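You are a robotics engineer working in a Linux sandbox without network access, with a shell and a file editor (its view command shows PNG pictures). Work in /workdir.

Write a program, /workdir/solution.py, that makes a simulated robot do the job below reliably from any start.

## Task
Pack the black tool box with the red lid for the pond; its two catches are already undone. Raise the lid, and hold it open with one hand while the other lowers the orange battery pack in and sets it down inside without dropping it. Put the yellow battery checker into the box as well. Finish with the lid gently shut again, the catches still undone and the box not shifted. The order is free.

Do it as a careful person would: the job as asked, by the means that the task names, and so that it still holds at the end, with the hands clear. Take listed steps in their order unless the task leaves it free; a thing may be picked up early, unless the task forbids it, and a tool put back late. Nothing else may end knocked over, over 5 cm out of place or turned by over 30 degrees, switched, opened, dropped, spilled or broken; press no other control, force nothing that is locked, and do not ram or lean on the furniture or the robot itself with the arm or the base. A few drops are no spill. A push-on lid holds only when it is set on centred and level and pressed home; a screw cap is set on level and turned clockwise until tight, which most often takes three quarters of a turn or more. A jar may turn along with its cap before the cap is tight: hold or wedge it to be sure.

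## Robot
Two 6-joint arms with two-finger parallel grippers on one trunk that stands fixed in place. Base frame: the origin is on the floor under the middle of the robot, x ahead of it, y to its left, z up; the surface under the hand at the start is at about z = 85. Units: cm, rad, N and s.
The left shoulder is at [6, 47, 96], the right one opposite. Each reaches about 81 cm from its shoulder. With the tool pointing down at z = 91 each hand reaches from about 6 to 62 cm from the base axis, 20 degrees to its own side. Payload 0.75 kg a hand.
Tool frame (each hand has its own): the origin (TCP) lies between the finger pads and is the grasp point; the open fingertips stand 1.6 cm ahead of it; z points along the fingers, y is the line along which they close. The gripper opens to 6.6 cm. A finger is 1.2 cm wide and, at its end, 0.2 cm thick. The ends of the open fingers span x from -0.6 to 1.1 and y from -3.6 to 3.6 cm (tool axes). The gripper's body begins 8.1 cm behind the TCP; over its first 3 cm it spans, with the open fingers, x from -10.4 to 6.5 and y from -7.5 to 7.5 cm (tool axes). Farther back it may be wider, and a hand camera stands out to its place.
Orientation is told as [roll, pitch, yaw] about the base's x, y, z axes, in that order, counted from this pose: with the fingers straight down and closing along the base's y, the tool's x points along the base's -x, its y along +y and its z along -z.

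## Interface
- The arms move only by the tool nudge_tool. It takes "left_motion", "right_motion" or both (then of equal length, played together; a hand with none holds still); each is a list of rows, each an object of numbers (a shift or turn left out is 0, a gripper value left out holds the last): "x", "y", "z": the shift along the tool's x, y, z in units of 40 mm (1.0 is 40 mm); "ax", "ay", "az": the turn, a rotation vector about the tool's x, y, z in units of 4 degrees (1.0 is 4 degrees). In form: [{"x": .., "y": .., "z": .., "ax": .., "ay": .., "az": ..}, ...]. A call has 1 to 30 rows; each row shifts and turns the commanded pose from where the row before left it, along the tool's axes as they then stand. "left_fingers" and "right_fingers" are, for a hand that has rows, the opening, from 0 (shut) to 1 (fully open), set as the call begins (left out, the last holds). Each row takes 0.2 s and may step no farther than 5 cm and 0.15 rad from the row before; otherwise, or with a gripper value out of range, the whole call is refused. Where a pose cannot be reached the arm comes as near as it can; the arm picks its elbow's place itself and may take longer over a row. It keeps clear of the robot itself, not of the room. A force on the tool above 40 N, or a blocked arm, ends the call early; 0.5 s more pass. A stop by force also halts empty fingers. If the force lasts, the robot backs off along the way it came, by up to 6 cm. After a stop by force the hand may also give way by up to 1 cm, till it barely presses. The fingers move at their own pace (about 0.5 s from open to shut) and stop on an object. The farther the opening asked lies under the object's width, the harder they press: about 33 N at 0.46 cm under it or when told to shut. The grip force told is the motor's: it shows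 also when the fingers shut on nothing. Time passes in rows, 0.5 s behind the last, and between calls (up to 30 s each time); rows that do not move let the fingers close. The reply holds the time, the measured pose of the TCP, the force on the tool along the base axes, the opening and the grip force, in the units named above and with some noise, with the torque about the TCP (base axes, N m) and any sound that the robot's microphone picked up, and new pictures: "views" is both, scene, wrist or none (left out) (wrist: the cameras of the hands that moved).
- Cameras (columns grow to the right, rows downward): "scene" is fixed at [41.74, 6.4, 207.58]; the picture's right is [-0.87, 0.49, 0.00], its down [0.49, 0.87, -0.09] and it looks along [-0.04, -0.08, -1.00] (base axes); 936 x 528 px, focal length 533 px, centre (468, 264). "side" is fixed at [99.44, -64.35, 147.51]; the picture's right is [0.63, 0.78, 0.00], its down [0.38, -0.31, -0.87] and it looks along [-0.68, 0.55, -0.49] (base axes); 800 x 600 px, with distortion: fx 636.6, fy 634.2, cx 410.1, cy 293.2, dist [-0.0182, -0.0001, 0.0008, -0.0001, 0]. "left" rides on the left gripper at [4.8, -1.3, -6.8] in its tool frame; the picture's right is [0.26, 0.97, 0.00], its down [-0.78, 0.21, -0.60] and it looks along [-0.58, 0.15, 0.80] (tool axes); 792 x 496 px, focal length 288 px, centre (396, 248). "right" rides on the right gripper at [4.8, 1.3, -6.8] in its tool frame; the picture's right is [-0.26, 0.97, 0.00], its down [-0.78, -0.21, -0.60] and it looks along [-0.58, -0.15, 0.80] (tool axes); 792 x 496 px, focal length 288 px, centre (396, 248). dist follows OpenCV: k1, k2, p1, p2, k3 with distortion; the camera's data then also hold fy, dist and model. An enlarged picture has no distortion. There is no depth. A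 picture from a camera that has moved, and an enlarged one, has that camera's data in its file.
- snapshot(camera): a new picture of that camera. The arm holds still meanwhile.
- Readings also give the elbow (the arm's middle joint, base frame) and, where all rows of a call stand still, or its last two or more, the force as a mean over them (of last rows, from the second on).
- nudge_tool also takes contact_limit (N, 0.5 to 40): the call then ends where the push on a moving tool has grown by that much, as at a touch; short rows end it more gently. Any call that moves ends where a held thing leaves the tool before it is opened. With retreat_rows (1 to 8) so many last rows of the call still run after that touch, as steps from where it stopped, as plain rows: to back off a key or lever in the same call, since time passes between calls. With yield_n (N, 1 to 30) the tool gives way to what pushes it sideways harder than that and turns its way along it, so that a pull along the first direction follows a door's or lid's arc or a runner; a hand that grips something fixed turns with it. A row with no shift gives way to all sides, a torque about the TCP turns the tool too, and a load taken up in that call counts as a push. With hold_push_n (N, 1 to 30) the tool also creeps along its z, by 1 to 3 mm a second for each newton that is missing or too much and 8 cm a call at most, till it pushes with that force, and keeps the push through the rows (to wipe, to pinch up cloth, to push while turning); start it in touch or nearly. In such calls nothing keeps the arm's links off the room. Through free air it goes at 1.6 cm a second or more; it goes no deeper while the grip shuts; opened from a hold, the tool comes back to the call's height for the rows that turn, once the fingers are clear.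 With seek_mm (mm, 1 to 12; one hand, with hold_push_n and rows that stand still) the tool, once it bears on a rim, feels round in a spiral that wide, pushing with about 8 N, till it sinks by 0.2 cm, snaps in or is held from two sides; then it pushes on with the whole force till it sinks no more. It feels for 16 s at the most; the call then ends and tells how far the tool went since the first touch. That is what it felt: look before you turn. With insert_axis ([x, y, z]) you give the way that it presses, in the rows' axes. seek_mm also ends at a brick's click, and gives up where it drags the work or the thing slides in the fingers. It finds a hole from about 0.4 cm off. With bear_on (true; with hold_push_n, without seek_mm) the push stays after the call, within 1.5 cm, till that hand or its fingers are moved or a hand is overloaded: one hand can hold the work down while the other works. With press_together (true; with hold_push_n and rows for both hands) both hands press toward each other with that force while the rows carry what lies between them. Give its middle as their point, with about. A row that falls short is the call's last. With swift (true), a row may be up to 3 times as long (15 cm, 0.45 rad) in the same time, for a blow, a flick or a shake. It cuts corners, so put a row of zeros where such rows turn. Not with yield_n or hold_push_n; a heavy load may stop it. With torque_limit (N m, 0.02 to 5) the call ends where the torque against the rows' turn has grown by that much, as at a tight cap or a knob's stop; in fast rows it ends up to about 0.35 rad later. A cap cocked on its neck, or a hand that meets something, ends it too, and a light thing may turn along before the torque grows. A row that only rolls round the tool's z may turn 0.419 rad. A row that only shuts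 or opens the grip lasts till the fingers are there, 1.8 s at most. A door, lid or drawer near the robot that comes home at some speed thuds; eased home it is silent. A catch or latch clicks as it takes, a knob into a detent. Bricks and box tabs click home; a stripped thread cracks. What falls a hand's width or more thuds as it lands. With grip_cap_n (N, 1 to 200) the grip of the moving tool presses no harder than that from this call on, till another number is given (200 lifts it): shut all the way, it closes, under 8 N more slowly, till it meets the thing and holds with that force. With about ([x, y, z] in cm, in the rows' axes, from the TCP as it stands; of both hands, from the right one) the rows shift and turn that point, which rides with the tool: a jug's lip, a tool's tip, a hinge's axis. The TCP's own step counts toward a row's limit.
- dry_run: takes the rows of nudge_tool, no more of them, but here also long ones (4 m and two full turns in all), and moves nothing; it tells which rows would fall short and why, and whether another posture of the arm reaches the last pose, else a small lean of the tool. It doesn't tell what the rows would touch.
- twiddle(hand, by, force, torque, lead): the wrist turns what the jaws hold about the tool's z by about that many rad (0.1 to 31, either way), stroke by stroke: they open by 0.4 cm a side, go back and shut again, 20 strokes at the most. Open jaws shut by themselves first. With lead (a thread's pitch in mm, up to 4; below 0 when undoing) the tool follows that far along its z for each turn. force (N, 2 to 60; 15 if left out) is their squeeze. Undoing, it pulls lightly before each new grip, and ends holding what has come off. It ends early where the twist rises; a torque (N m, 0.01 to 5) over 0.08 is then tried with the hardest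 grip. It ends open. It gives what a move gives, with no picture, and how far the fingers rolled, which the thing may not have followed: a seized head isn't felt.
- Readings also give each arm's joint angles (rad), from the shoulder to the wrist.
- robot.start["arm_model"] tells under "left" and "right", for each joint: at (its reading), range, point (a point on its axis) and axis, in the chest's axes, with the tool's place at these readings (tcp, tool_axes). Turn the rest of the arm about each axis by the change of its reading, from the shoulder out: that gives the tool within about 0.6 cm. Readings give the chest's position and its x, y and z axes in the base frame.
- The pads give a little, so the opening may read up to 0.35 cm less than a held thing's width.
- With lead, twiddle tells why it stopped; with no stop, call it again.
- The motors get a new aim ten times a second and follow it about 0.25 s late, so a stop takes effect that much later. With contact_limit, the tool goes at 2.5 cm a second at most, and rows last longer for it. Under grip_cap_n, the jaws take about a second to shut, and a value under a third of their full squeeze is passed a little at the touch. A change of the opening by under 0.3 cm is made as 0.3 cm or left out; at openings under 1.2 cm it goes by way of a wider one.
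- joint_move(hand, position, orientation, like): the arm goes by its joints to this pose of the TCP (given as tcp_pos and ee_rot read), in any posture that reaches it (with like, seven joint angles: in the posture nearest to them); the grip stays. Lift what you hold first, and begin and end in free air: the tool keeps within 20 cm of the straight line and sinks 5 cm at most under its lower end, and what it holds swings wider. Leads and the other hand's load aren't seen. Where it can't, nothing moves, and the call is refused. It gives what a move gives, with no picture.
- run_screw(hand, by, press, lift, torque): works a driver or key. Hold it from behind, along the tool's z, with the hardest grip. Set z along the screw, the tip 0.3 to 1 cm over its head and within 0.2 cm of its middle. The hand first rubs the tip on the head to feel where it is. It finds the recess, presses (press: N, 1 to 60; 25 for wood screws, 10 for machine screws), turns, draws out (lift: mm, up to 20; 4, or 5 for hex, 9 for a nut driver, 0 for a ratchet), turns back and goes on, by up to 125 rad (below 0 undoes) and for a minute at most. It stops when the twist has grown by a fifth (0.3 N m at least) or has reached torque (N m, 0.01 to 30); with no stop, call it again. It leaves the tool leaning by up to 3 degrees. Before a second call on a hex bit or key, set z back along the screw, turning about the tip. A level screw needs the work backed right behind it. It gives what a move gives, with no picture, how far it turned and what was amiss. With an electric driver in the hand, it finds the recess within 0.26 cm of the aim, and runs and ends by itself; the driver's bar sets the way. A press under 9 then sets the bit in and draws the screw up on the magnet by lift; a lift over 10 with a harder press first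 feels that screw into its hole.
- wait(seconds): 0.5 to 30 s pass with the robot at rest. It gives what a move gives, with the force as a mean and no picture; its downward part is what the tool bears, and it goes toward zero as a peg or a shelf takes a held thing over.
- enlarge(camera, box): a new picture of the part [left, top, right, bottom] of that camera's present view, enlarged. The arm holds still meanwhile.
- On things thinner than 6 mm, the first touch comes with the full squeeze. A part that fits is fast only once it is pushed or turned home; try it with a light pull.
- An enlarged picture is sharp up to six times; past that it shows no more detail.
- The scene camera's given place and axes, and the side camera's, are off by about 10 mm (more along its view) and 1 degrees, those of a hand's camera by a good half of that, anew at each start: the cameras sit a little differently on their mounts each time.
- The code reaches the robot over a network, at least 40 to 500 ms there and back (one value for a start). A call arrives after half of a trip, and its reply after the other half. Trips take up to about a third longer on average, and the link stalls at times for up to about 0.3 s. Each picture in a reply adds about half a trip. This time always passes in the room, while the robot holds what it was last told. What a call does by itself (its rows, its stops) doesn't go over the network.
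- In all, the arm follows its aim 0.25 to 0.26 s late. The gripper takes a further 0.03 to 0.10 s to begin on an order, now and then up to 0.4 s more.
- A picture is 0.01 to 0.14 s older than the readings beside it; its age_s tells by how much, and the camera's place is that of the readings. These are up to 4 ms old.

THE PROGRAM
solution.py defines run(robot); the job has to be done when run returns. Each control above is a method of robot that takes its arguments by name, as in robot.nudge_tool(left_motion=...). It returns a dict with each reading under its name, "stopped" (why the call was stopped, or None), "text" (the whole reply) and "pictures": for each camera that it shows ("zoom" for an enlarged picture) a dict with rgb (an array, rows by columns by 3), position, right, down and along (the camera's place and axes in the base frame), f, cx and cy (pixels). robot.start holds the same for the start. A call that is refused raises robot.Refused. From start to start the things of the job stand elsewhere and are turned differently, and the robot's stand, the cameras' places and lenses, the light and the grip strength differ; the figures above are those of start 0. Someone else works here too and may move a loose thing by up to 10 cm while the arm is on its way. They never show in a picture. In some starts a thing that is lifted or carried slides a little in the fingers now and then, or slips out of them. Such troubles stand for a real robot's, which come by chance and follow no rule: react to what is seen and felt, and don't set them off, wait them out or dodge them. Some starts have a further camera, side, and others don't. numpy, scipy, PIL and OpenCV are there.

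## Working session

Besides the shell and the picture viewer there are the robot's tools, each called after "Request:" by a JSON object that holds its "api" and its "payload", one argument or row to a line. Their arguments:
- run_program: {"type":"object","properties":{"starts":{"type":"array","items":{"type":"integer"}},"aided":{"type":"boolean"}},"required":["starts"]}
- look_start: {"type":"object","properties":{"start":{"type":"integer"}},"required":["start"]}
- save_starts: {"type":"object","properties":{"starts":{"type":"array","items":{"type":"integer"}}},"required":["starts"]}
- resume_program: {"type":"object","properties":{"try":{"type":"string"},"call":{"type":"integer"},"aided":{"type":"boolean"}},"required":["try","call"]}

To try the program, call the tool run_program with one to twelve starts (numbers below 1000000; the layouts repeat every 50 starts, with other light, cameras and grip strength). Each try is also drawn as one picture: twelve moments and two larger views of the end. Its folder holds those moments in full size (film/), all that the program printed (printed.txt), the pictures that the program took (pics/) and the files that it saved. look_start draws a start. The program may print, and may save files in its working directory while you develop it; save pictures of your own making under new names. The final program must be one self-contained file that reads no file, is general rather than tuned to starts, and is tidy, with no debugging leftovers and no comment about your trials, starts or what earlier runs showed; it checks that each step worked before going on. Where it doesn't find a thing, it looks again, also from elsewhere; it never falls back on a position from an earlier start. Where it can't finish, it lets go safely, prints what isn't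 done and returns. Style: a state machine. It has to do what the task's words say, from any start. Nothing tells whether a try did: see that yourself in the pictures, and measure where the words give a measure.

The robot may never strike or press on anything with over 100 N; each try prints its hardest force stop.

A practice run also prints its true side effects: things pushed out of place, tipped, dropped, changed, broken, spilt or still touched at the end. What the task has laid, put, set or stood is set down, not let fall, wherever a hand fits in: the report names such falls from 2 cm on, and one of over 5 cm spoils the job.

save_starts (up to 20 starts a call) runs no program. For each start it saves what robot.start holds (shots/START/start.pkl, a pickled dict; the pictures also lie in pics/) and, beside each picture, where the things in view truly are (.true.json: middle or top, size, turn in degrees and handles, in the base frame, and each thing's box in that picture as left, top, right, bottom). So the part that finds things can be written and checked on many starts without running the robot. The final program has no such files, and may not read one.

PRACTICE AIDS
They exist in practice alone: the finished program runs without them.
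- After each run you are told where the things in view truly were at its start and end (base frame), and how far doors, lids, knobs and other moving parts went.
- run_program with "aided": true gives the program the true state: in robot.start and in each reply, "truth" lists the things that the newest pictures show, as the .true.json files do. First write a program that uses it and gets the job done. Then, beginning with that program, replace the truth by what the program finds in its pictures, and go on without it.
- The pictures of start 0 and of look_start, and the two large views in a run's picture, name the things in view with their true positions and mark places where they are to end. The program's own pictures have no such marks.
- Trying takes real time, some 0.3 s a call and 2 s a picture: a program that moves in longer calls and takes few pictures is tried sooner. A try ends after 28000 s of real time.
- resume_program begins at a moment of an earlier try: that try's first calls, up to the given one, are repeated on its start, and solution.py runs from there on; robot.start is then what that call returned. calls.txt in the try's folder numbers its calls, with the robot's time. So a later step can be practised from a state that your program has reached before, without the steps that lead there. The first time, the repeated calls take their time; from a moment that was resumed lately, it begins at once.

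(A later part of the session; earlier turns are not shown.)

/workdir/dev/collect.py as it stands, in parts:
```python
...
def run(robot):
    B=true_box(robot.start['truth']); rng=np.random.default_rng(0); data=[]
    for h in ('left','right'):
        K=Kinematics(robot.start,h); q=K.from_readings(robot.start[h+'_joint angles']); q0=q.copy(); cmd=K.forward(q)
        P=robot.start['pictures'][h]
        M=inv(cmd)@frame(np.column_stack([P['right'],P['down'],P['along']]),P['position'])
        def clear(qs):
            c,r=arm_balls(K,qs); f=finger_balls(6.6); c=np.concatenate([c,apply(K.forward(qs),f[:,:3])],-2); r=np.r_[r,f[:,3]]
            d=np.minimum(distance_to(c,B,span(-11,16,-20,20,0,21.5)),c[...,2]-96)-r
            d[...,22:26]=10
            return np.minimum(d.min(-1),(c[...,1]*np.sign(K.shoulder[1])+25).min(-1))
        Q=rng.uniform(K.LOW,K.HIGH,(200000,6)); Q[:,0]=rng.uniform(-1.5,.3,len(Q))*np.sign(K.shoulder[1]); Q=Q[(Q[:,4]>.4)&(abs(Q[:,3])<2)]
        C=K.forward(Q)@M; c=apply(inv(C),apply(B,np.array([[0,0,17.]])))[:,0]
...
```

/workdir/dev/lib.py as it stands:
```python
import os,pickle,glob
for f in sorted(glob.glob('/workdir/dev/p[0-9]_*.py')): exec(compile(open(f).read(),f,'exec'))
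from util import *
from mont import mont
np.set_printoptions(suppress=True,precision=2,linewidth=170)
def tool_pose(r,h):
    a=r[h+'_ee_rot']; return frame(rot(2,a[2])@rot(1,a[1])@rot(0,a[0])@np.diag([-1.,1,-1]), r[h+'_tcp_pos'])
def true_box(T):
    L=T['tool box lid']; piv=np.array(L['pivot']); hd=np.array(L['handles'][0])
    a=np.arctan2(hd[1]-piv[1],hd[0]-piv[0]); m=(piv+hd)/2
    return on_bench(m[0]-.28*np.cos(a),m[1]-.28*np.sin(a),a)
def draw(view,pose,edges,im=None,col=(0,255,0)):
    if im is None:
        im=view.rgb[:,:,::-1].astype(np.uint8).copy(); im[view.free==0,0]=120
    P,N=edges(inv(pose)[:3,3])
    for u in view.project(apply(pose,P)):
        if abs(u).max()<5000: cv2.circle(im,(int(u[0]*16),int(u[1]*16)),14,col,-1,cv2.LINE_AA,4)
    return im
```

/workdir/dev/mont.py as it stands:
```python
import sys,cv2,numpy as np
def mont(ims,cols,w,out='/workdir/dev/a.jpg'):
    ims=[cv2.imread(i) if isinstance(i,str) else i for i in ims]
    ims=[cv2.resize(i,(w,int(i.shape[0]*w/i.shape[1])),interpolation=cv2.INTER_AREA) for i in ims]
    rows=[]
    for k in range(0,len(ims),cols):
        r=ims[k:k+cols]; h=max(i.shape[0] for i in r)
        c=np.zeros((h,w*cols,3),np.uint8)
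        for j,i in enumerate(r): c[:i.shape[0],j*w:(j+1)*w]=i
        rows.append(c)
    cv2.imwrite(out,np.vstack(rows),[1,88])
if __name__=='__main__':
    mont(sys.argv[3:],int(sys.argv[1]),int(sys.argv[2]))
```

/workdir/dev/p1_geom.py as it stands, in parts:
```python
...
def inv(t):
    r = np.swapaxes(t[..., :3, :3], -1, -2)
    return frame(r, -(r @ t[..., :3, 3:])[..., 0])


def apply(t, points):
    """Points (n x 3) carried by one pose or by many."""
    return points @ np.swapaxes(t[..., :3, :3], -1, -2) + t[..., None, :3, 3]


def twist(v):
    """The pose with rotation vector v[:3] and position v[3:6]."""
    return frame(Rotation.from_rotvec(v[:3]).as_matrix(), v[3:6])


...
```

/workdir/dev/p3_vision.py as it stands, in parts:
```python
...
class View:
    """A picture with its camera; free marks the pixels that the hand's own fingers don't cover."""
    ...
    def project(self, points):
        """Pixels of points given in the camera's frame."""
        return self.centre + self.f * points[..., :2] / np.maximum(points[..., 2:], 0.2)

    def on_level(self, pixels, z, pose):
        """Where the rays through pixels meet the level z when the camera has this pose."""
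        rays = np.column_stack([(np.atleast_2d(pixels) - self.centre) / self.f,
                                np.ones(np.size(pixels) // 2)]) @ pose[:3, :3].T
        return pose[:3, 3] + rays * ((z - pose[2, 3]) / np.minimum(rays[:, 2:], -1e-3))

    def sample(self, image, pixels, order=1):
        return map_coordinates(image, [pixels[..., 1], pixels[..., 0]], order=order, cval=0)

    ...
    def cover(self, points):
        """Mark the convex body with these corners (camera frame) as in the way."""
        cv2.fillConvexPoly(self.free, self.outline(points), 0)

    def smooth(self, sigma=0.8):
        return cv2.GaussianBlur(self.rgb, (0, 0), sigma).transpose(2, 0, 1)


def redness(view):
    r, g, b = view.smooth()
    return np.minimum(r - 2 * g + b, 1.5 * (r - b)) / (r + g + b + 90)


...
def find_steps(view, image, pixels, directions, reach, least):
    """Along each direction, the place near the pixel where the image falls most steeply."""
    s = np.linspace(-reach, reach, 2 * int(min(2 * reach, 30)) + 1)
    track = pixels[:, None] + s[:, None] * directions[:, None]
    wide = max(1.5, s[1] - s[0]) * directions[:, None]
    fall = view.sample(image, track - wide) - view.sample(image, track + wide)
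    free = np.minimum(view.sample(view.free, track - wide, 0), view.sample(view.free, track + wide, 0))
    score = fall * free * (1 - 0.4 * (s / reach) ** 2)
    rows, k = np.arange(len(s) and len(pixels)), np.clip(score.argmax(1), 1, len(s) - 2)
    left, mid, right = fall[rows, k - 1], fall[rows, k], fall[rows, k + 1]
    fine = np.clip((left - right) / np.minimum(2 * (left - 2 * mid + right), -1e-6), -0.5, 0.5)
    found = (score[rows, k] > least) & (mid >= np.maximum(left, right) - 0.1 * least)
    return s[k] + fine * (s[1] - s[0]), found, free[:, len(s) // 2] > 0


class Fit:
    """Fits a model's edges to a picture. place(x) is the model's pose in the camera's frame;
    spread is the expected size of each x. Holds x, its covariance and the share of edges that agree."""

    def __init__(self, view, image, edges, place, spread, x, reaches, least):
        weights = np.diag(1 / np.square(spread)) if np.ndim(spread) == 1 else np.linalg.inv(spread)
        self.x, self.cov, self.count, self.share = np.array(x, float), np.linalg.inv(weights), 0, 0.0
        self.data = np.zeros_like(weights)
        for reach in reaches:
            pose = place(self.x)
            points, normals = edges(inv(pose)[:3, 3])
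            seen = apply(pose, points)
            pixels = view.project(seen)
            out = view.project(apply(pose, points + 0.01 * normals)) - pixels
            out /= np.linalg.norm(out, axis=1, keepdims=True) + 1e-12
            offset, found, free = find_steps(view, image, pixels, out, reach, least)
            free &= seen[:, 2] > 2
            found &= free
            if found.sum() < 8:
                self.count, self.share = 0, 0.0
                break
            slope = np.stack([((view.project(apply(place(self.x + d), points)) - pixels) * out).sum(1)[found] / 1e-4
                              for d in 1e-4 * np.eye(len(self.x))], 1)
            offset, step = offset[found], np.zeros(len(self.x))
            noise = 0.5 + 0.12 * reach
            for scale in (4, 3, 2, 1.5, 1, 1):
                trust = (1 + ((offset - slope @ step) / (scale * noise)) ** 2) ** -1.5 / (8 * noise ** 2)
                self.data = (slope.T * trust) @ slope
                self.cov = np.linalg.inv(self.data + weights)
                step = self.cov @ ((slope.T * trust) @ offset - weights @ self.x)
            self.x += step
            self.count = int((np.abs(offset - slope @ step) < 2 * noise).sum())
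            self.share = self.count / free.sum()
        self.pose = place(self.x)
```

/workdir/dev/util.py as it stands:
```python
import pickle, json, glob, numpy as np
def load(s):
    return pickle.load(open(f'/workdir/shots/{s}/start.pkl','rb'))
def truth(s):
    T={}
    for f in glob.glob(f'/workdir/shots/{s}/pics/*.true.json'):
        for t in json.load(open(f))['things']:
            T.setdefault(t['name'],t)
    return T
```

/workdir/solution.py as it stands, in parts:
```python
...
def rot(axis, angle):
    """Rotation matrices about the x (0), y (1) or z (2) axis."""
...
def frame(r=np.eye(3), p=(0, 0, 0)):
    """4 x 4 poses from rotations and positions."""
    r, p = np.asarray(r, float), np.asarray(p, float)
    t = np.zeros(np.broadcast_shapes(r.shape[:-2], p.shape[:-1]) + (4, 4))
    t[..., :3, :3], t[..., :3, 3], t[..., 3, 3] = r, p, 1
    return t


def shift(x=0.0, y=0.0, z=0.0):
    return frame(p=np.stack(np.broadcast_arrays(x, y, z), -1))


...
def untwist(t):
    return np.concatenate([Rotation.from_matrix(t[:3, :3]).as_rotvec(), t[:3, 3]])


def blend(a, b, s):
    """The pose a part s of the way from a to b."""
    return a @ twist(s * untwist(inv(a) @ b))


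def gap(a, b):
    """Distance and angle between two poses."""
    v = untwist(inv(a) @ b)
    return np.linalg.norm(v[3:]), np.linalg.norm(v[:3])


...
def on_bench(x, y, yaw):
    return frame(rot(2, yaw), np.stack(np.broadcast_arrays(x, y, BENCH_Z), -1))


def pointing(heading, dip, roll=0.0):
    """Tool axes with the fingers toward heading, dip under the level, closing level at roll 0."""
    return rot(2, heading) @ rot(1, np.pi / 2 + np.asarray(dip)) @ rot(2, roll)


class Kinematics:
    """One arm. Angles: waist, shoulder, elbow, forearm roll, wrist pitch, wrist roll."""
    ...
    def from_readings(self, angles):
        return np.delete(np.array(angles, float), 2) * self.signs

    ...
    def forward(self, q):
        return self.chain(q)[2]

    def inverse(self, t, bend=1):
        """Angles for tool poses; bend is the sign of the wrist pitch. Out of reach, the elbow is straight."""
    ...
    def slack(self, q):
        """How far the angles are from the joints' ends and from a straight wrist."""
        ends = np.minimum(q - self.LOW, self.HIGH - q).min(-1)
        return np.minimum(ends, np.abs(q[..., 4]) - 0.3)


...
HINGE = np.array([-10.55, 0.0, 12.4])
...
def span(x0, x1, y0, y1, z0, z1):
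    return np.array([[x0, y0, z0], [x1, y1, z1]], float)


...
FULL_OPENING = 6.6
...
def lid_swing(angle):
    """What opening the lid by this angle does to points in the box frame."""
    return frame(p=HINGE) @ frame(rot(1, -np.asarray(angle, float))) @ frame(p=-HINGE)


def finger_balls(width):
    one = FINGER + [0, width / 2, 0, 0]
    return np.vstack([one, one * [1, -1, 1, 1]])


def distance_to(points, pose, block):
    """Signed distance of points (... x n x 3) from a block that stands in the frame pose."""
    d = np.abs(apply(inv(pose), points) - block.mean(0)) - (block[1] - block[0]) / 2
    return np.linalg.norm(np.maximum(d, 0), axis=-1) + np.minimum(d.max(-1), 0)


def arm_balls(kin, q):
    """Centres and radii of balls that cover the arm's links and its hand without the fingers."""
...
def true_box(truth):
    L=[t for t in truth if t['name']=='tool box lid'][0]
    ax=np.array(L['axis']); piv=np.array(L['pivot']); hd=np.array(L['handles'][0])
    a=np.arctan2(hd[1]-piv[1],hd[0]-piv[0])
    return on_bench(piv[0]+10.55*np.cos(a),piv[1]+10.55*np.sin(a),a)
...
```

```bash
cd /workdir/dev; cat > an3.py <<'E'
from lib import *
E0=np.array([[[.85,.2,1.6],[2.6,2.3,-3.6]],[[-.35,0,1.6],[-2.3,.4,-3.9]],[[.85,0,1.6],[-.35,0,1.6]]])
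def mk(E,w=6.6):
    P=[];N=[]
    for sg in(1,-1):
        for k,(a,b) in enumerate(E):
            s=np.linspace(.03,.7,22)[:,None] if k<2 else np.linspace(.15,.85,8)[:,None]
            p=a+(b-a)*s; p[:,1]=sg*(p[:,1]+w/2); P.append(p); N.append(np.tile([[1,sg,.6],[-1,-sg,.3],[0,-.3*sg,1]][k],(len(p),1)))
    return np.vstack(P),np.vstack(N).astype(float)
def edges_for(E):
    P,N=mk(E); T=np.vstack([np.tile((b-a)*[1,sg,1],(22 if k<2 else 8,1)) for sg in(1,-1) for k,(a,b) in enumerate(E)])
    def f(eye):
        n=np.cross(T,P-eye); n*=np.sign((n*N).sum(1))[:,None]/np.linalg.norm(n,axis=1)[:,None]; return P,n
    return f
V=[]
for s in range(40):
    st=load(s)
    for h in('left','right'):
        v=View(st['pictures'][h]); v.F=-np.sqrt(v.smooth().mean(0)+10); v.M=inv(tool_pose(st,h))@v.pose; v.h=h; v.s=s; v.x=np.zeros(6); V.append(v)
for h in('left','right'):
    M=np.mean([v.M for v in V if v.h==h],0); print(h,M[:3].round(4).tolist())
E=E0.copy(); SP=np.array([.006]*3+[.35]*3)
for it in range(6):
    ed=edges_for(E); A=[];b=[]
    for i,v in enumerate(V):
        place=lambda x:inv(v.M@twist(x))
        f=Fit(v,v.F,ed,place,SP,np.zeros(6),[30,20,12,7,4,3],.5); v.x=f.x; v.fit=f
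        P,N=ed(inv(f.pose)[:3,3]); u=v.project(apply(f.pose,P)); o=v.project(apply(f.pose,P+.01*N))-u; o/=np.linalg.norm(o,axis=1)[:,None]
        off,found,_=find_steps(v,v.F,u,o,10 if it<3 else 4,.5)
        J1=np.array([((v.project(apply(place(f.x+d),P))-u)*o).sum(1)/1e-4 for d in 1e-4*np.eye(6)]).T
        J2=np.array([((v.project(apply(f.pose,mk(E+d.reshape(E.shape))[0]))-u)*o).sum(1)/1e-4 for d in 1e-4*np.eye(18)]).T
        w=found/np.sqrt(1+(off/(5 if it<3 else 1))**2)/2
        a=np.zeros((len(P)+6,480+18)); a[:-6,6*i:6*i+6]=J1*w[:,None]; a[:-6,480:]=J2*w[:,None]; a[-6:,6*i:6*i+6]=np.diag(1/SP)
        A.append(a); b.append(np.r_[off*w,-f.x/SP])
    a=np.zeros((18,498)); pw=np.array([[[5,10,30],[1,1,30]],[[10,30,30],[1,2,30]],[[30,30,10],[30,30,10]]]).ravel(); a[:,480:]=np.diag(pw); A.append(a); b.append((E0-E).ravel()*pw)
    x=np.linalg.lstsq(np.vstack(A),np.concatenate(b),rcond=None)[0]; E=E+x[480:].reshape(E.shape)
    X=np.array([v.x for v in V]); print(it,np.mean([v.fit.share for v in V]).round(2),X[::2,3:].mean(0),X[1::2,3:].mean(0),X[:,3:].std(0))
print(E.round(2).tolist())
print(np.sort([v.fit.share for v in V]))
for v in V:
    if v.s in(0,10): print(v.s,v.h,np.degrees(v.x[:3]),v.x[3:],np.sqrt(np.diag(v.fit.cov))[3:])
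o=sorted(V,key=lambda v:v.fit.share)
mont([draw(v,v.fit.pose,edges_for(E))[120:340,170:620] for v in o[:4]+o[40:42]],2,700)
E
time python3 an3.py
```

```text
left [[0.256, -0.7758, -0.5767, 4.7515], [0.9667, 0.2055, 0.1527, -1.2587], [0.0001, -0.5966, 0.8025, -6.744]]
right [[-0.2561, -0.7759, -0.5766, 4.7515], [0.9666, -0.2055, -0.1529, 1.2623], [0.0002, -0.5965, 0.8026, -6.7946]]
0 0.37 [ 0.02 -0.14  0.23] [-0.05 -0.22  0.34] [0.25 0.26 0.28]
1 0.47 [ 0.01 -0.1   0.24] [-0.04 -0.23  0.3 ] [0.26 0.3  0.37]
2 0.69 [ 0.01 -0.05  0.16] [-0.03 -0.2   0.22] [0.27 0.32 0.45]
3 0.84 [0.02 0.02 0.02] [-0.03 -0.11  0.1 ] [0.27 0.31 0.47]
4 0.88 [ 0.01  0.09 -0.03] [-0.02 -0.05  0.07] [0.27 0.31 0.48]
5 0.89 [ 0.01  0.11 -0.04] [-0.02 -0.04  0.07] [0.27 0.31 0.48]
[[[0.8, 0.21, 1.59], [1.91, 2.25, -3.59]], [[-0.18, -0.02, 1.59], [-2.08, 0.49, -3.9]], [[0.85, -0.01, 1.66], [-0.35, -0.02, 1.6]]]
[0.34 0.38 0.42 0.44 0.56 0.61 0.62 0.69 0.82 0.86 0.87 0.88 0.88 0.88 0.88 0.89 0.89 0.89 0.89 0.89 0.9  0.9  0.9  0.91 0.91 0.91 0.91 0.92 0.92 0.92 0.92 0.92 0.92
 0.92 0.92 0.92 0.92 0.93 0.93 0.93 0.93 0.93 0.93 0.93 0.93 0.94 0.94 0.94 0.94 0.94 0.94 0.94 0.95 0.95 0.95 0.95 0.95 0.95 0.95 0.95 0.95 0.95 0.96 0.96 0.96 0.96
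 0.97 0.97 0.97 0.97 0.97 0.97 0.98 0.98 0.98 0.98 0.98 0.98 0.99 1.  ]
0 left [ 0.21  0.04 -0.09] [ 0.08 -0.54  0.12] [0.06 0.04 0.03]
0 right [ 0.15  0.07 -0.02] [0.14 0.09 0.23] [0.05 0.05 0.03]
10 left [ 0.08 -0.04 -0.53] [-0.26 -0.15 -0.5 ] [0.06 0.05 0.04]
10 right [-0.03 -0.07 -0.38] [-0.22  0.03  0.33] [0.05 0.05 0.03]
real	0m10.135s
user	0m10.472s
sys	0m1.165s
```

View /workdir/dev/a.jpg

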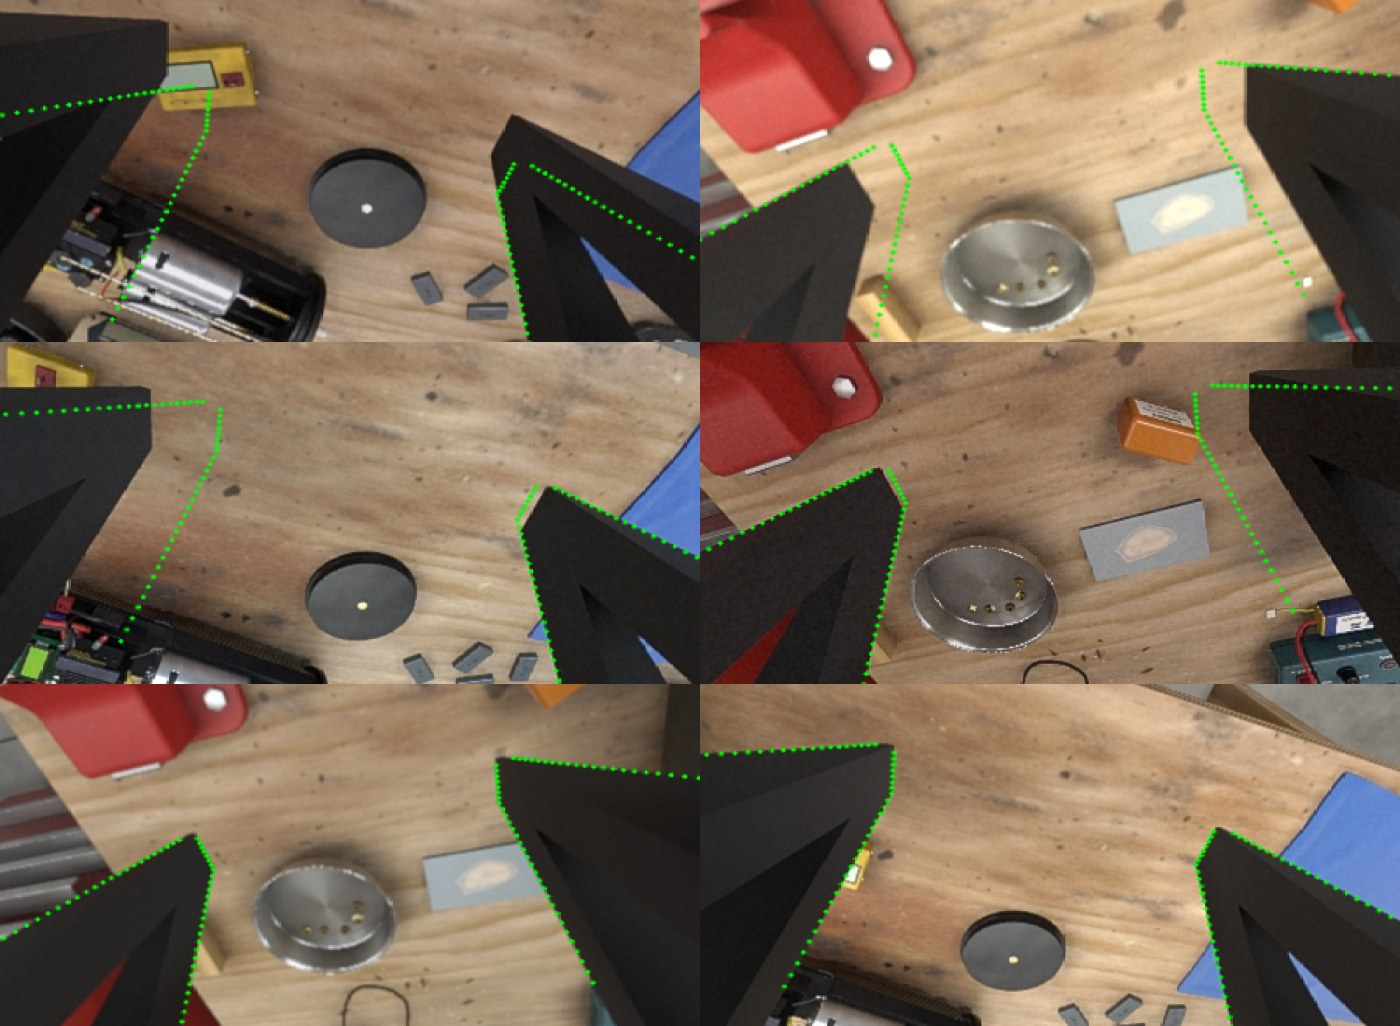

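```bash
cd /workdir/dev; cat > an4.py <<'E'
from lib import *
import json
rows=[]
for name,hand in(('radio battery pack','right'),('battery checker','left')):
  for cam in('scene',hand):
    ims=[]
    for s in range(40):
        t=[t for t in json.load(open(f'../shots/{s}/pics/000_{cam}.true.json'))['things'] if t['name']==name and 'box' in t]
        if not t: continue
        b=t[0]['box'];c=((b[0]+b[2])/2,(b[1]+b[3])/2)
        ims.append(cv2.resize(cv2.getRectSubPix(load(s)['pictures'][cam]['rgb'][:,:,::-1].copy(),(80,80),c),(100,100)))
    print(name,cam,len(ims)); ims=(ims+ims)[:32]
    rows+=[np.hstack(ims[:16]),np.hstack(ims[16:])]
cv2.imwrite('a.jpg',np.vstack(rows),[1,92])
E
python3 an4.py
```

```text
radio battery pack scene 40
radio battery pack right 38
battery checker scene 40
battery checker left 37
```

View /workdir/dev/a.jpg

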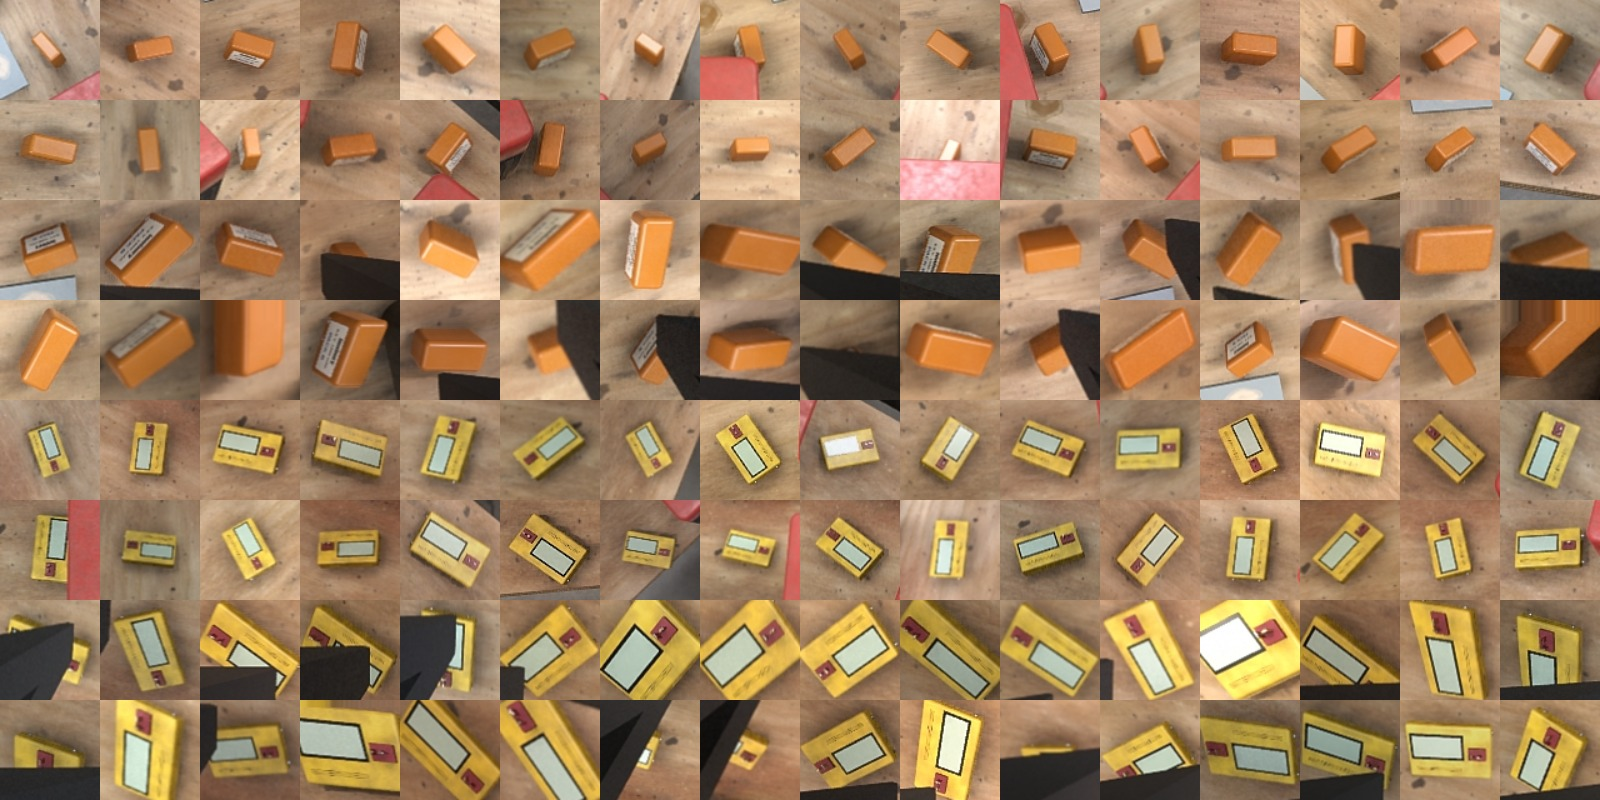

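```bash
cd /workdir/dev; python3 - <<'E'
import re
s=open('p3_vision.py').read()
i=s.index('class Fit:')
s=s[:i]+'''class Fit:
    """Fits a model's edges to a picture, near the pose guess (camera frame). x is the twist from
    there, with the covariance prior before and cov after; share is the part of the edges that agree."""

    def __init__(self, view, image, edges, guess, prior, x, reaches, least):
        weights = np.linalg.inv(prior)
        self.x, self.cov, self.count, self.share = np.array(x, float), prior, 0, 0.0
        for reach in reaches:
            pose = guess @ twist(self.x)
            points, normals = edges(inv(pose)[:3, 3])
            pixels, out, ahead = view.project_edges(pose, points, normals)
            offset, found, free = find_steps(view, image, pixels, out, reach, least)
            found &= free & ahead
            if found.sum() < 8:
                self.count, self.share = 0, 0.0
                break
            slope = np.stack([((view.project(apply(guess @ twist(self.x + d), points)) - pixels) * out).sum(1)[found]
                              for d in 1e-4 * np.eye(6)], 1) / 1e-4
            offset, step = offset[found], np.zeros(6)
            noise = 0.5 + 0.12 * reach
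            for scale in (4, 3, 2, 1.5, 1, 1):
                trust = (1 + ((offset - slope @ step) / (scale * noise)) ** 2) ** -1.5 / (6 * noise ** 2)
                self.cov = np.linalg.inv((slope.T * trust) @ slope + weights)
                step = self.cov @ ((slope.T * trust) @ offset - weights @ self.x)
            self.x += step
            self.count = int((np.abs(offset - slope @ step) < 2.5 * noise).sum())
            self.share = self.count / (free & ahead).sum()
        self.pose = guess @ twist(self.x)


def search(view, image, edges, guess, prior, least, tries=500):
    """The best fit, begun from the poses among many likely ones that show most contrast along the edges."""
    points, normals = edges(inv(guess)[:3, 3])
    xs = np.random.default_rng(0).multivariate_normal(np.zeros(6), 1.5 * prior, tries, method="eigh")
    xs[0] = 0
    poses = guess @ frame(Rotation.from_rotvec(xs[:, :3]).as_matrix(), xs[:, 3:])
    pixels, out, ahead = view.project_edges(poses, points, normals)
    if not ahead[0].any():
        return Fit(view, image, edges, guess, prior, xs[0], [3], least)
    scatter = np.median(np.abs(((pixels - pixels[0]) * out[0]).sum(-1))[:, ahead[0]])
    wide = float(np.clip(0.8 * scatter, 3, 16))
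    soft = cv2.GaussianBlur(image, (0, 0), wide / 2)
    fall = view.sample(soft, pixels - wide * out) - view.sample(soft, pixels + wide * out)
    free = view.sample(view.free, pixels - wide * out, 0) * view.sample(view.free, pixels + wide * out, 0)
    score = (np.tanh(fall / (3 * least)) * free * ahead).sum(1)
    reaches = [max(3.0, k * wide) for k in (1.8, 1.2, 0.8, 0.5, 0.3)] + [3.0]
    fits = [Fit(view, image, edges, guess, prior, xs[k], reaches, least) for k in [0, *np.argsort(-score)[:3]]]
    return max(fits, key=lambda f: f.count - 0.5 * f.x @ np.linalg.solve(prior, f.x))


# A finger's outline as its hand's camera sees it: two ends of each edge, and roughly its outer side.
FINGER_EDGES = [([0.8, 0.21, 1.59], [1.58, 1.64, -2.04], [1, 1, 0.6], 22),
                ([-0.18, -0.02, 1.59], [-1.51, 0.34, -2.25], [-1, -1, 0.3], 22),
                ([0.7, -0.01, 1.65], [-0.15, -0.02, 1.61], [0, -0.3, 1], 8)]


def finger_edges(width):
    def edges(eye):
        points, normals = [], []
        for mirror in ([1, 1, 1], [1, -1, 1]):
            for a, b, side, count in FINGER_EDGES:
                p = (np.linspace(a, b, count + 1)[1:] + [0, width / 2, 0]) * mirror
                n = np.cross(p[-1] - p[0], p - eye)
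                n *= (np.sign(n @ np.multiply(side, mirror)) / np.linalg.norm(n, axis=1))[:, None]
                points.append(p)
                normals.append(n)
        return np.vstack(points), np.vstack(normals)
    return edges


def finger_hulls(width, margin=0.15):
    """Corners of two convex bodies that hold the fingers."""
    levels = [(1.65 + margin, -0.3, 0.85, 0.0, 0.25), (-3.9, -2.2, 2.2, 0.3, 2.5), (-6.5, -2.2, 2.7, 0.3, 2.7)]
    one = np.array([[x, y + width / 2, z] for z, x0, x1, y0, y1 in levels
                    for x in (x0 - margin, x1 + margin) for y in (y0 - margin, y1 + margin)])
    return one, one * [1, -1, 1]


def darkness(view):
    return -np.sqrt(view.smooth().mean(0) + 10)

'''
s=s.replace('''    def on_level(''','''    def project_edges(self, pose, points, normals):
        """Pixels of a model's edge points, the normals' directions there, and which lie before the camera."""
        seen = apply(pose, points)
        pixels = self.project(seen)
        out = self.project(apply(pose, points + 0.01 * normals)) - pixels
        return pixels, out / (np.linalg.norm(out, axis=-1, keepdims=True) + 1e-12), seen[..., 2] > 2

    def on_level(''')
s=s.replace("np.arange(len(s) and len(pixels))","np.arange(len(pixels))")
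open('p3_vision.py','w').write(s)
E
cat > p4_belief.py <<'E'

# ---------------------------------------------------------------- what is known, and how well

SLOTS = {"box": [30, 30, 3], "lid": [1e-4], "pack": [30, 30, 3], "checker": [30, 30, 3],
         "scene": [0.013, 0.013, 0.013, 0.8, 0.8, 1.8]}
for _hand in ("left", "right"):
    SLOTS[_hand + " offsets"] = [0.018, 0.014, 0.014, 0.04, 0.035, 0.05]
    SLOTS[_hand + " play"] = [0.004, 0.006, 0.005, 0.007, 0.007, 0.009]
    SLOTS[_hand + " mount"] = [0.007, 0.007, 0.007, 0.35, 0.35, 0.6]


class Belief:
    """A Kalman filter over the things' places and the errors of the cameras and the joints' readings."""

    def __init__(self):
        ends = np.cumsum([len(spread) for spread in SLOTS.values()])
        self.slot = {name: slice(end - len(SLOTS[name]), end) for name, end in zip(SLOTS, ends)}
        self.x = np.zeros(ends[-1])
        self.cov = np.diag(np.concatenate(list(SLOTS.values())) ** 2)

    def __getitem__(self, name):
        return self.x[self.slot[name]]

    def restart(self, name, value, spread):
        """Forget one entry and take it to be value, give or take spread."""
        k = self.slot[name]
        self.x[k] = value
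        self.cov[k, :] = self.cov[:, k] = 0
        self.cov[k, k] = np.diag(np.square(spread))

    def fade(self, name, keep):
        """Let an entry drift back toward zero; keep is the part of it that stays."""
        k = self.slot[name]
        self.x[k] *= keep
        self.cov[k, :] *= keep[:, None]
        self.cov[:, k] *= keep
        self.cov[k, k] += np.diag((1 - keep ** 2) * np.square(SLOTS[name]))

    def place(self, name):
        """Pose of a thing's frame."""
        if name == "lid":
            return self.place("box") @ lid_swing(self["lid"][0])
        return on_bench(*self[name])

    def spread_of(self, pose_of):
        """pose_of(), its derivative by the entries, and its covariance."""
        pose, saved = pose_of(), self.x
        moved = []
        for d in 1e-5 * np.eye(len(saved)):
            self.x = saved + d
            moved.append(pose_of())
        self.x = saved
        steps = inv(pose) @ np.array(moved)
        slope = np.hstack([Rotation.from_matrix(steps[:, :3, :3]).as_rotvec(), steps[:, :3, 3]]).T / 1e-5
        return pose, slope, slope @ self.cov @ slope.T + np.diag([1e-6] * 3 + [1e-3] * 3)

    def observe(self, view, image, edges, pose_of, least, share, count=25):
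        """Fit a model whose pose in the camera's frame is pose_of(); learn from the fit if it is good."""
        guess, slope, prior = self.spread_of(pose_of)
        fit = search(view, image, edges, guess, prior, least)
        fit.good = fit.share >= share and fit.count >= count and fit.x @ np.linalg.solve(prior, fit.x) < 40
        if fit.good:
            gain = self.cov @ slope.T @ np.linalg.inv(prior)
            self.x = self.x + gain @ fit.x
            self.x = self.x + gain @ untwist(inv(pose_of()) @ fit.pose)
            self.cov = self.cov - gain @ (prior - fit.cov) @ gain.T
        return fit

E
cat > p5_arm.py <<'E'

# ---------------------------------------------------------------- moving

class Trouble(Exception):
    """A step didn't work."""


def read_pose(reply, hand):
    roll, pitch, yaw = reply[hand + "_ee_rot"]
    return frame(rot(2, yaw) @ rot(1, pitch) @ rot(0, roll) @ np.diag([-1.0, 1, -1]), reply[hand + "_tcp_pos"])


class Arm:
    """One arm, steered in true angles: its readings plus the errors that the belief holds."""

    def __init__(self, robot, belief, hand):
        self.robot, self.belief, self.hand = robot, belief, hand
        self.kin = Kinematics(robot.start, hand)
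        self.side = np.sign(self.kin.shoulder[1])
        self.readings = self.kin.from_readings(robot.start[hand + "_joint angles"])
        self.take(robot.start)
        self.command = read_pose(robot.start, hand)
        self.mount = inv(self.command) @ View(robot.start["pictures"][hand]).pose
        self.lead = np.zeros(6)
        self.home = self.readings.copy()

    def take(self, reply):
        before, self.readings = self.readings, self.kin.from_readings(reply[self.hand + "_joint angles"])
        self.width, self.force = reply[self.hand + "_width"], np.array(reply[self.hand + "_wrist_force"])
        self.belief.fade(self.hand + " play", np.full(6, np.exp(-np.abs(self.readings - before).max() / 0.8)))

    def error(self):
        return self.belief[self.hand + " offsets"] + self.belief[self.hand + " play"]

    @property
    def q(self):
        return self.readings + self.error()

    @property
    def pose(self):
        return self.kin.forward(self.q)

    @property
    def bend(self):
        return np.sign(self.readings[4])

    def eye(self):
        """The camera's pose in the tool's frame."""
        return self.mount @ twist(self.belief[self.hand + " mount"])

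    def camera(self, view):
        """The true pose of the camera when it took this picture."""
        return self.kin.forward(view.readings + self.error()) @ self.eye()

    def look(self, picture=None):
        view = View(picture or self.robot.snapshot(camera=self.hand)["pictures"][self.hand])
        view.readings = self.kin.inverse(view.pose @ inv(self.mount), self.bend)
        view.camera = lambda: self.camera(view)
        for hull in finger_hulls(self.width):
            view.cover(apply(inv(self.eye()), hull))
        return view

    def send(self, poses, step, pause=0, fingers=None, **options):
        """Command the poses in rows of at most step cm; gives the reason if the arm was stopped."""
        rows, ends, last = [], [], self.command
        for pose in poses:
            length, turn = gap(last, pose)
            count, first = max(1, int(np.ceil(max(length / step, turn / min(0.13, 0.06 * step))))), last
            for k in range(1, count + 1):
                end = blend(first, pose, k / count)
                v = untwist(inv(last) @ end)
                rows.append(dict(zip(("ax", "ay", "az", "x", "y", "z"),
                                     map(float, np.concatenate([np.degrees(v[:3]), v[3:]]) / 4))))
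                ends.append(last := end)
        rows, ends = rows + [{}] * pause, ends + [last] * pause
        if fingers is not None:
            options[self.hand + "_fingers"] = float(np.clip(fingers / FULL_OPENING, 0, 1))
        for k in range(0, len(rows), 30):
            reply = self.robot.nudge_tool(**{self.hand + "_motion": rows[k:k + 30]}, **options)
            self.reply = reply
            self.take(reply)
            self.command = ends[min(k + 30, len(ends)) - 1]
            length, turn = gap(self.command, read_pose(reply, self.hand))
            if reply["stopped"] or length > 4 or turn > 0.15:
                self.command, self.lead = read_pose(reply, self.hand), np.zeros(6)
                return reply["stopped"] or "fell short"
        return None

    def follow(self, path, step=3.0, **options):
        """Go along true angles."""
        return self.send(self.kin.forward(np.asarray(path) - self.error() + self.lead), step, **options)

    def settle(self, q, within=0.15, tries=5):
        """Take up the joints' lag until the tool stands at the true angles q."""
        for _ in range(tries):
            length, turn = gap(self.pose, self.kin.forward(q))
            if length < within and turn < 0.02:
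                break
            lag = self.kin.inverse(inv(self.kin.forward(self.readings)) @ self.pose @ inv(self.pose) @ self.kin.forward(self.readings) @ self.kin.forward(q - self.error()), self.bend) - self.readings
            self.lead = np.clip(self.lead + lag, -0.06, 0.06)
            stop = self.follow([q], pause=1)
            if stop:
                return stop
        return None

    def grip(self, opening, cap=200):
        self.send([], 1, pause=4, fingers=opening, grip_cap_n=cap)

E
python3 - <<'E'
s=open('/workdir/dev/p5_arm.py').read()
a=s.index("            lag = self.kin.inverse(inv("); b=s.index("            self.lead = np.clip(")
s=s[:a]+s[b:].replace("self.lead + lag","self.lead + q - self.q")
open('/workdir/dev/p5_arm.py','w').write(s)
E
cat > exp_common.py <<'E'
import pickle
np.set_printoptions(suppress=True,precision=2,linewidth=170)
LOG=open('log.txt','w')
def log(*a): print(*a,file=LOG,flush=True)
def true_box(truth):
    L=[t for t in truth if t['name']=='tool box lid'][0]; piv=np.array(L['pivot']); hd=np.array(L['handles'][0])
    a=np.arctan2(hd[1]-piv[1],hd[0]-piv[0]); m=(piv+hd)/2
    return np.array([m[0]-.28*np.cos(a),m[1]-.28*np.sin(a),a])
def tr(r):
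    T={t['name']:t for t in r['truth']}
    return (T.get('tool box lid',{}).get('now'),T.get('tool box',{}).get('centre'),T.get('tool box',{}).get('yaw'))
def clear(arm,qs,B):
    K=arm.kin; c,r=arm_balls(K,qs); f=finger_balls(6.6); c=np.concatenate([c,apply(K.forward(qs),f[:,:3])],-2); r=np.r_[r,f[:,3]]
    d=np.minimum(distance_to(c,B,span(-11,16,-20,20,0,21.5)),c[...,2]-96)-r
    d[...,22:26]=10
    return d.min(-1)
def jmove(arm,g,B,m=2):
    rng=np.random.default_rng(0); q=arm.q
    for k in range(300):
        via=(q+g)/2+(k>0)*rng.normal(size=6)*.4
        seg=lambda a,b:np.linspace(a,b,int(abs(a-b).max()/.1)+2)[1:]
        path=np.vstack([seg(q,via),seg(via,g)])
        if clear(arm,path,B).min()>m and arm.kin.slack(path).min()>-.1: break
    else: raise Trouble('no path')
    arm.lead[:]=0
    s=arm.follow(path,pause=1)
    if s: log('STOP',s)
def see_box(arm,bel):
    v=arm.look(); f=bel.observe(v,redness(v),lid_edges,lambda:inv(v.camera())@bel.place('lid'),.03,.4)
    log('see',arm.hand,f.good,f.count,round(f.share,2),np.degrees(f.x[:3]),f.x[3:],'off',np.degrees(arm.error()),'box',bel['box'])
    return f
def setup(robot):
    bel=Belief(); arms={h:Arm(robot,bel,h) for h in('left','right')}
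    bel.restart('box',true_box(robot.start['truth']),[.05,.05,.003])
    for h,a in arms.items():
        v=View(robot.start['pictures'][h]); f=bel.observe(v,darkness(v),finger_edges(6.6),lambda:inv(a.eye()),.5,.6)
        log('fingers',h,f.good,round(f.share,2),bel[h+' mount'])
    return bel,arms
def calibrate(arm,bel,n=3):
    K=arm.kin; B=bel.place('box'); rng=np.random.default_rng(0)
    Q=rng.uniform(K.LOW,K.HIGH,(200000,6)); Q[:,0]=rng.uniform(-1.5,.3,len(Q))*arm.side; Q=Q[(Q[:,4]>.5)&(abs(Q[:,3])<1.2)&(abs(Q[:,5])<2.5)]
    c=apply(inv(K.forward(Q)@arm.mount),apply(B,np.array([[0,0,17.]])))[:,0]; u=c[:,:2]/c[:,2:]*288
    Q=Q[(c[:,2]>20)&(c[:,2]<40)&(abs(u[:,0])<100)&(u[:,1]>-170)&(u[:,1]<-110)]; Q=Q[clear(arm,Q,B)>5]
    for k in range(n):
        jmove(arm,Q[k],B); see_box(arm,bel)
def line(arm,goal,step=1.):
    a=arm.kin.forward(arm.goal) if hasattr(arm,'goal') and arm.goal is not None else arm.pose
    d,t=gap(a,goal); n=int(max(d/step,t/.08))+1
    return arm.kin.inverse(np.array([blend(a,goal,k/n) for k in range(1,n+1)]),arm.bend)
E
cat > exp1.py <<'E'
def run(robot):
    bel,arms=setup(robot); arm=arms['right']; K=arm.kin
    calibrate(arm,bel); B=bel.place('box')
    best=None
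    for tau in np.radians(np.arange(-50,51,10)):
        for fl in (0,np.pi):
            G=frame(pointing(np.pi/2,np.pi/2-tau,fl),[0,-3*np.sign(tau),20.6])
            Q=K.inverse(B@lid_swing(np.radians(np.arange(0,101,10)))@G)
            sl=K.slack(Q).min()-(abs(np.diff(Q,axis=0)).max()>.6)
            log(round(np.degrees(tau)),fl,sl.round(2))
            if best is None or sl>best[0]: best=(sl,G)
    G=best[1]; pre=B@G@shift(z=-6)
    jmove(arm,K.inverse(pre),B,1); arm.settle(K.inverse(pre)); see_box(arm,bel); B=bel.place('box')
    arm.follow(line(arm,B@G),1); arm.settle(K.inverse(B@G)); log('at',gap(arm.pose,B@G),np.degrees(arm.lead)); see_box(arm,bel);B=bel.place('box')
    arm.settle(K.inverse(B@G)); log('at',untwist(inv(B@G)@arm.pose))
    arm.grip(0); log('width',arm.width,tr(arm.reply),arm.force)
    def to(a0,a1):
        angs=np.radians(np.linspace(a0,a1,int(abs(a1-a0)/2.5)+1)[1:])
        s=arm.follow(K.inverse(B@lid_swing(angs)@G),1.5)
        p=apply(inv(B),arm.pose[None,:3,3])[0]-HINGE; p0=G[:3,3]-HINGE
        log(a1,s,tr(arm.reply),'ang',np.degrees(np.arctan2(p[2],p[0])-np.arctan2(p0[2],p0[0])).round(1),'dr',(np.hypot(p[0],p[2])-np.hypot(p0[0],p0[2])).round(2),'dy',(p-p0)[1].round(2),'F',B[:3,:3].T@arm.force,arm.width)
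    for a in range(0,100,10): to(a,a+10)
    robot.enlarge(camera='side',box=[250,130,650,500]); robot.enlarge(camera='scene',box=[300,120,620,380])
    for a in range(100,10,-10): to(a,a-10)
    arm.grip(6.6); log('released',tr(arm.reply),arm.reply['text'][-200:])
    r=robot.wait(seconds=2); log(tr(r))
E
cat p[1-5]_*.py exp_common.py exp1.py > ../solution.py
```

```text
(no output)
```

Request:
{"api": "run_program", "payload": {
  "starts": [0],
  "aided": true
}}

```text
start 0: the program ran to its end; ended at 76 s after 43 calls; force stops 0; side effects: none; picture: runs/006_start0/film.png
truly, at the start (base frame, cm): tool box lid middle [43.5, -10.4, 101.7], turned to -0.0 degrees (shut 0.0, open 105.0); radio battery pack middle [50.0, -43.3, 87.5], turned 104.0 degrees; tool box middle [43.7, -10.4, 91.1], turned 93.0 degrees; battery checker middle [47.4, 34.3, 86.5], turned 81.0 degrees; vice jaw middle [28.0, -72.0, 92.0], slid to 0.0 (shut 0.0, open 8.0); vice screw bar middle [20.5, -72.0, 89.6], turned to 0.0 degrees (shut 0.0, open 200.0); hull end cap middle [58.5, 50.0, 85.8], turned -90.0 degrees; deck hatch plate middle [60.0, -46.0, 85.3], turned -90.0 degrees; left tool box catch middle [56.5, -21.0, 93.7], turned to 100.0 degrees (shut 0.0, open 100.0); brass nut middle [60.2, -59.6, 86.6], turned 2.0 degrees; steel parts dish middle [60.0, -63.0, 87.1], turned -90.0 degrees
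truly, at the end (base frame, cm): tool box lid middle [43.2, -10.9, 101.7], turned to -0.0 degrees (shut 0.0, open 105.0); radio battery pack middle [50.0, -43.3, 87.5], turned 104.0 degrees; tool box middle [43.4, -10.9, 91.1], turned 93.0 degrees; battery checker middle [47.4, 34.3, 86.5], turned 81.0 degrees; left tool box catch middle [56.4, -21.4, 93.7], turned to 100.0 degrees (shut 0.0, open 100.0); right tool box catch middle [55.2, 0.9, 93.7], turned to 100.0 degrees (shut 0.0, open 100.0); tiny steel hex key middle [67.8, 3.9, 85.7], turned -54.0 degrees; small steel hex key middle [65.9, 6.7, 86.6], turned -54.0 degrees; medium steel hex key middle [66.3, 6.6, 86.7], turned -54.0 degrees; hex key holder middle [67.8, 6.1, 85.7], turned -54.0 degrees; large steel hex key middle [66.8, 6.4, 86.5], turned -54.0 degrees; long ball-end hex key middle [71.7, -0.2, 85.3], turned -90.0 degrees; drive battery middle [75.5, -24.5, 86.2], turned -90.0 degrees; hull end cap middle [58.5, 50.0, 85.8], turned -90.0 degrees; tray power lead middle [61.2, 20.5, 92.1], turned to 0.0 degrees (shut 0.0, open -25.0); thin hex key middle [67.2, 12.3, 85.1], turned -90.0 degrees
truly, parts that move: tool box lid turns from 0 (shut) to 105 (open) degrees: -0 at the start, -0 to 96.5 on the way, -0 at the end; vice jaw slides from 0 (shut) to 80 (open) mm: 0 at the start, 0 to 0 on the way, 0 at the end; vice screw bar turns from 0 (shut) to 200 (open) degrees: 0 at the start, 0 to 0 on the way, 0 at the end; left tool box catch turns from 0 (shut) to 100 (open) degrees: 100 at the start, 100 to 100 on the way, 100 at the end; right tool box catch turns from 0 (shut) to 100 (open) degrees: 100 at the start, 100 to 100 on the way, 100 at the end; tray power lead turns from 0 (shut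) to -25 (open) degrees: 0 at the start, 0 to 0 on the way, 0 at the end
```

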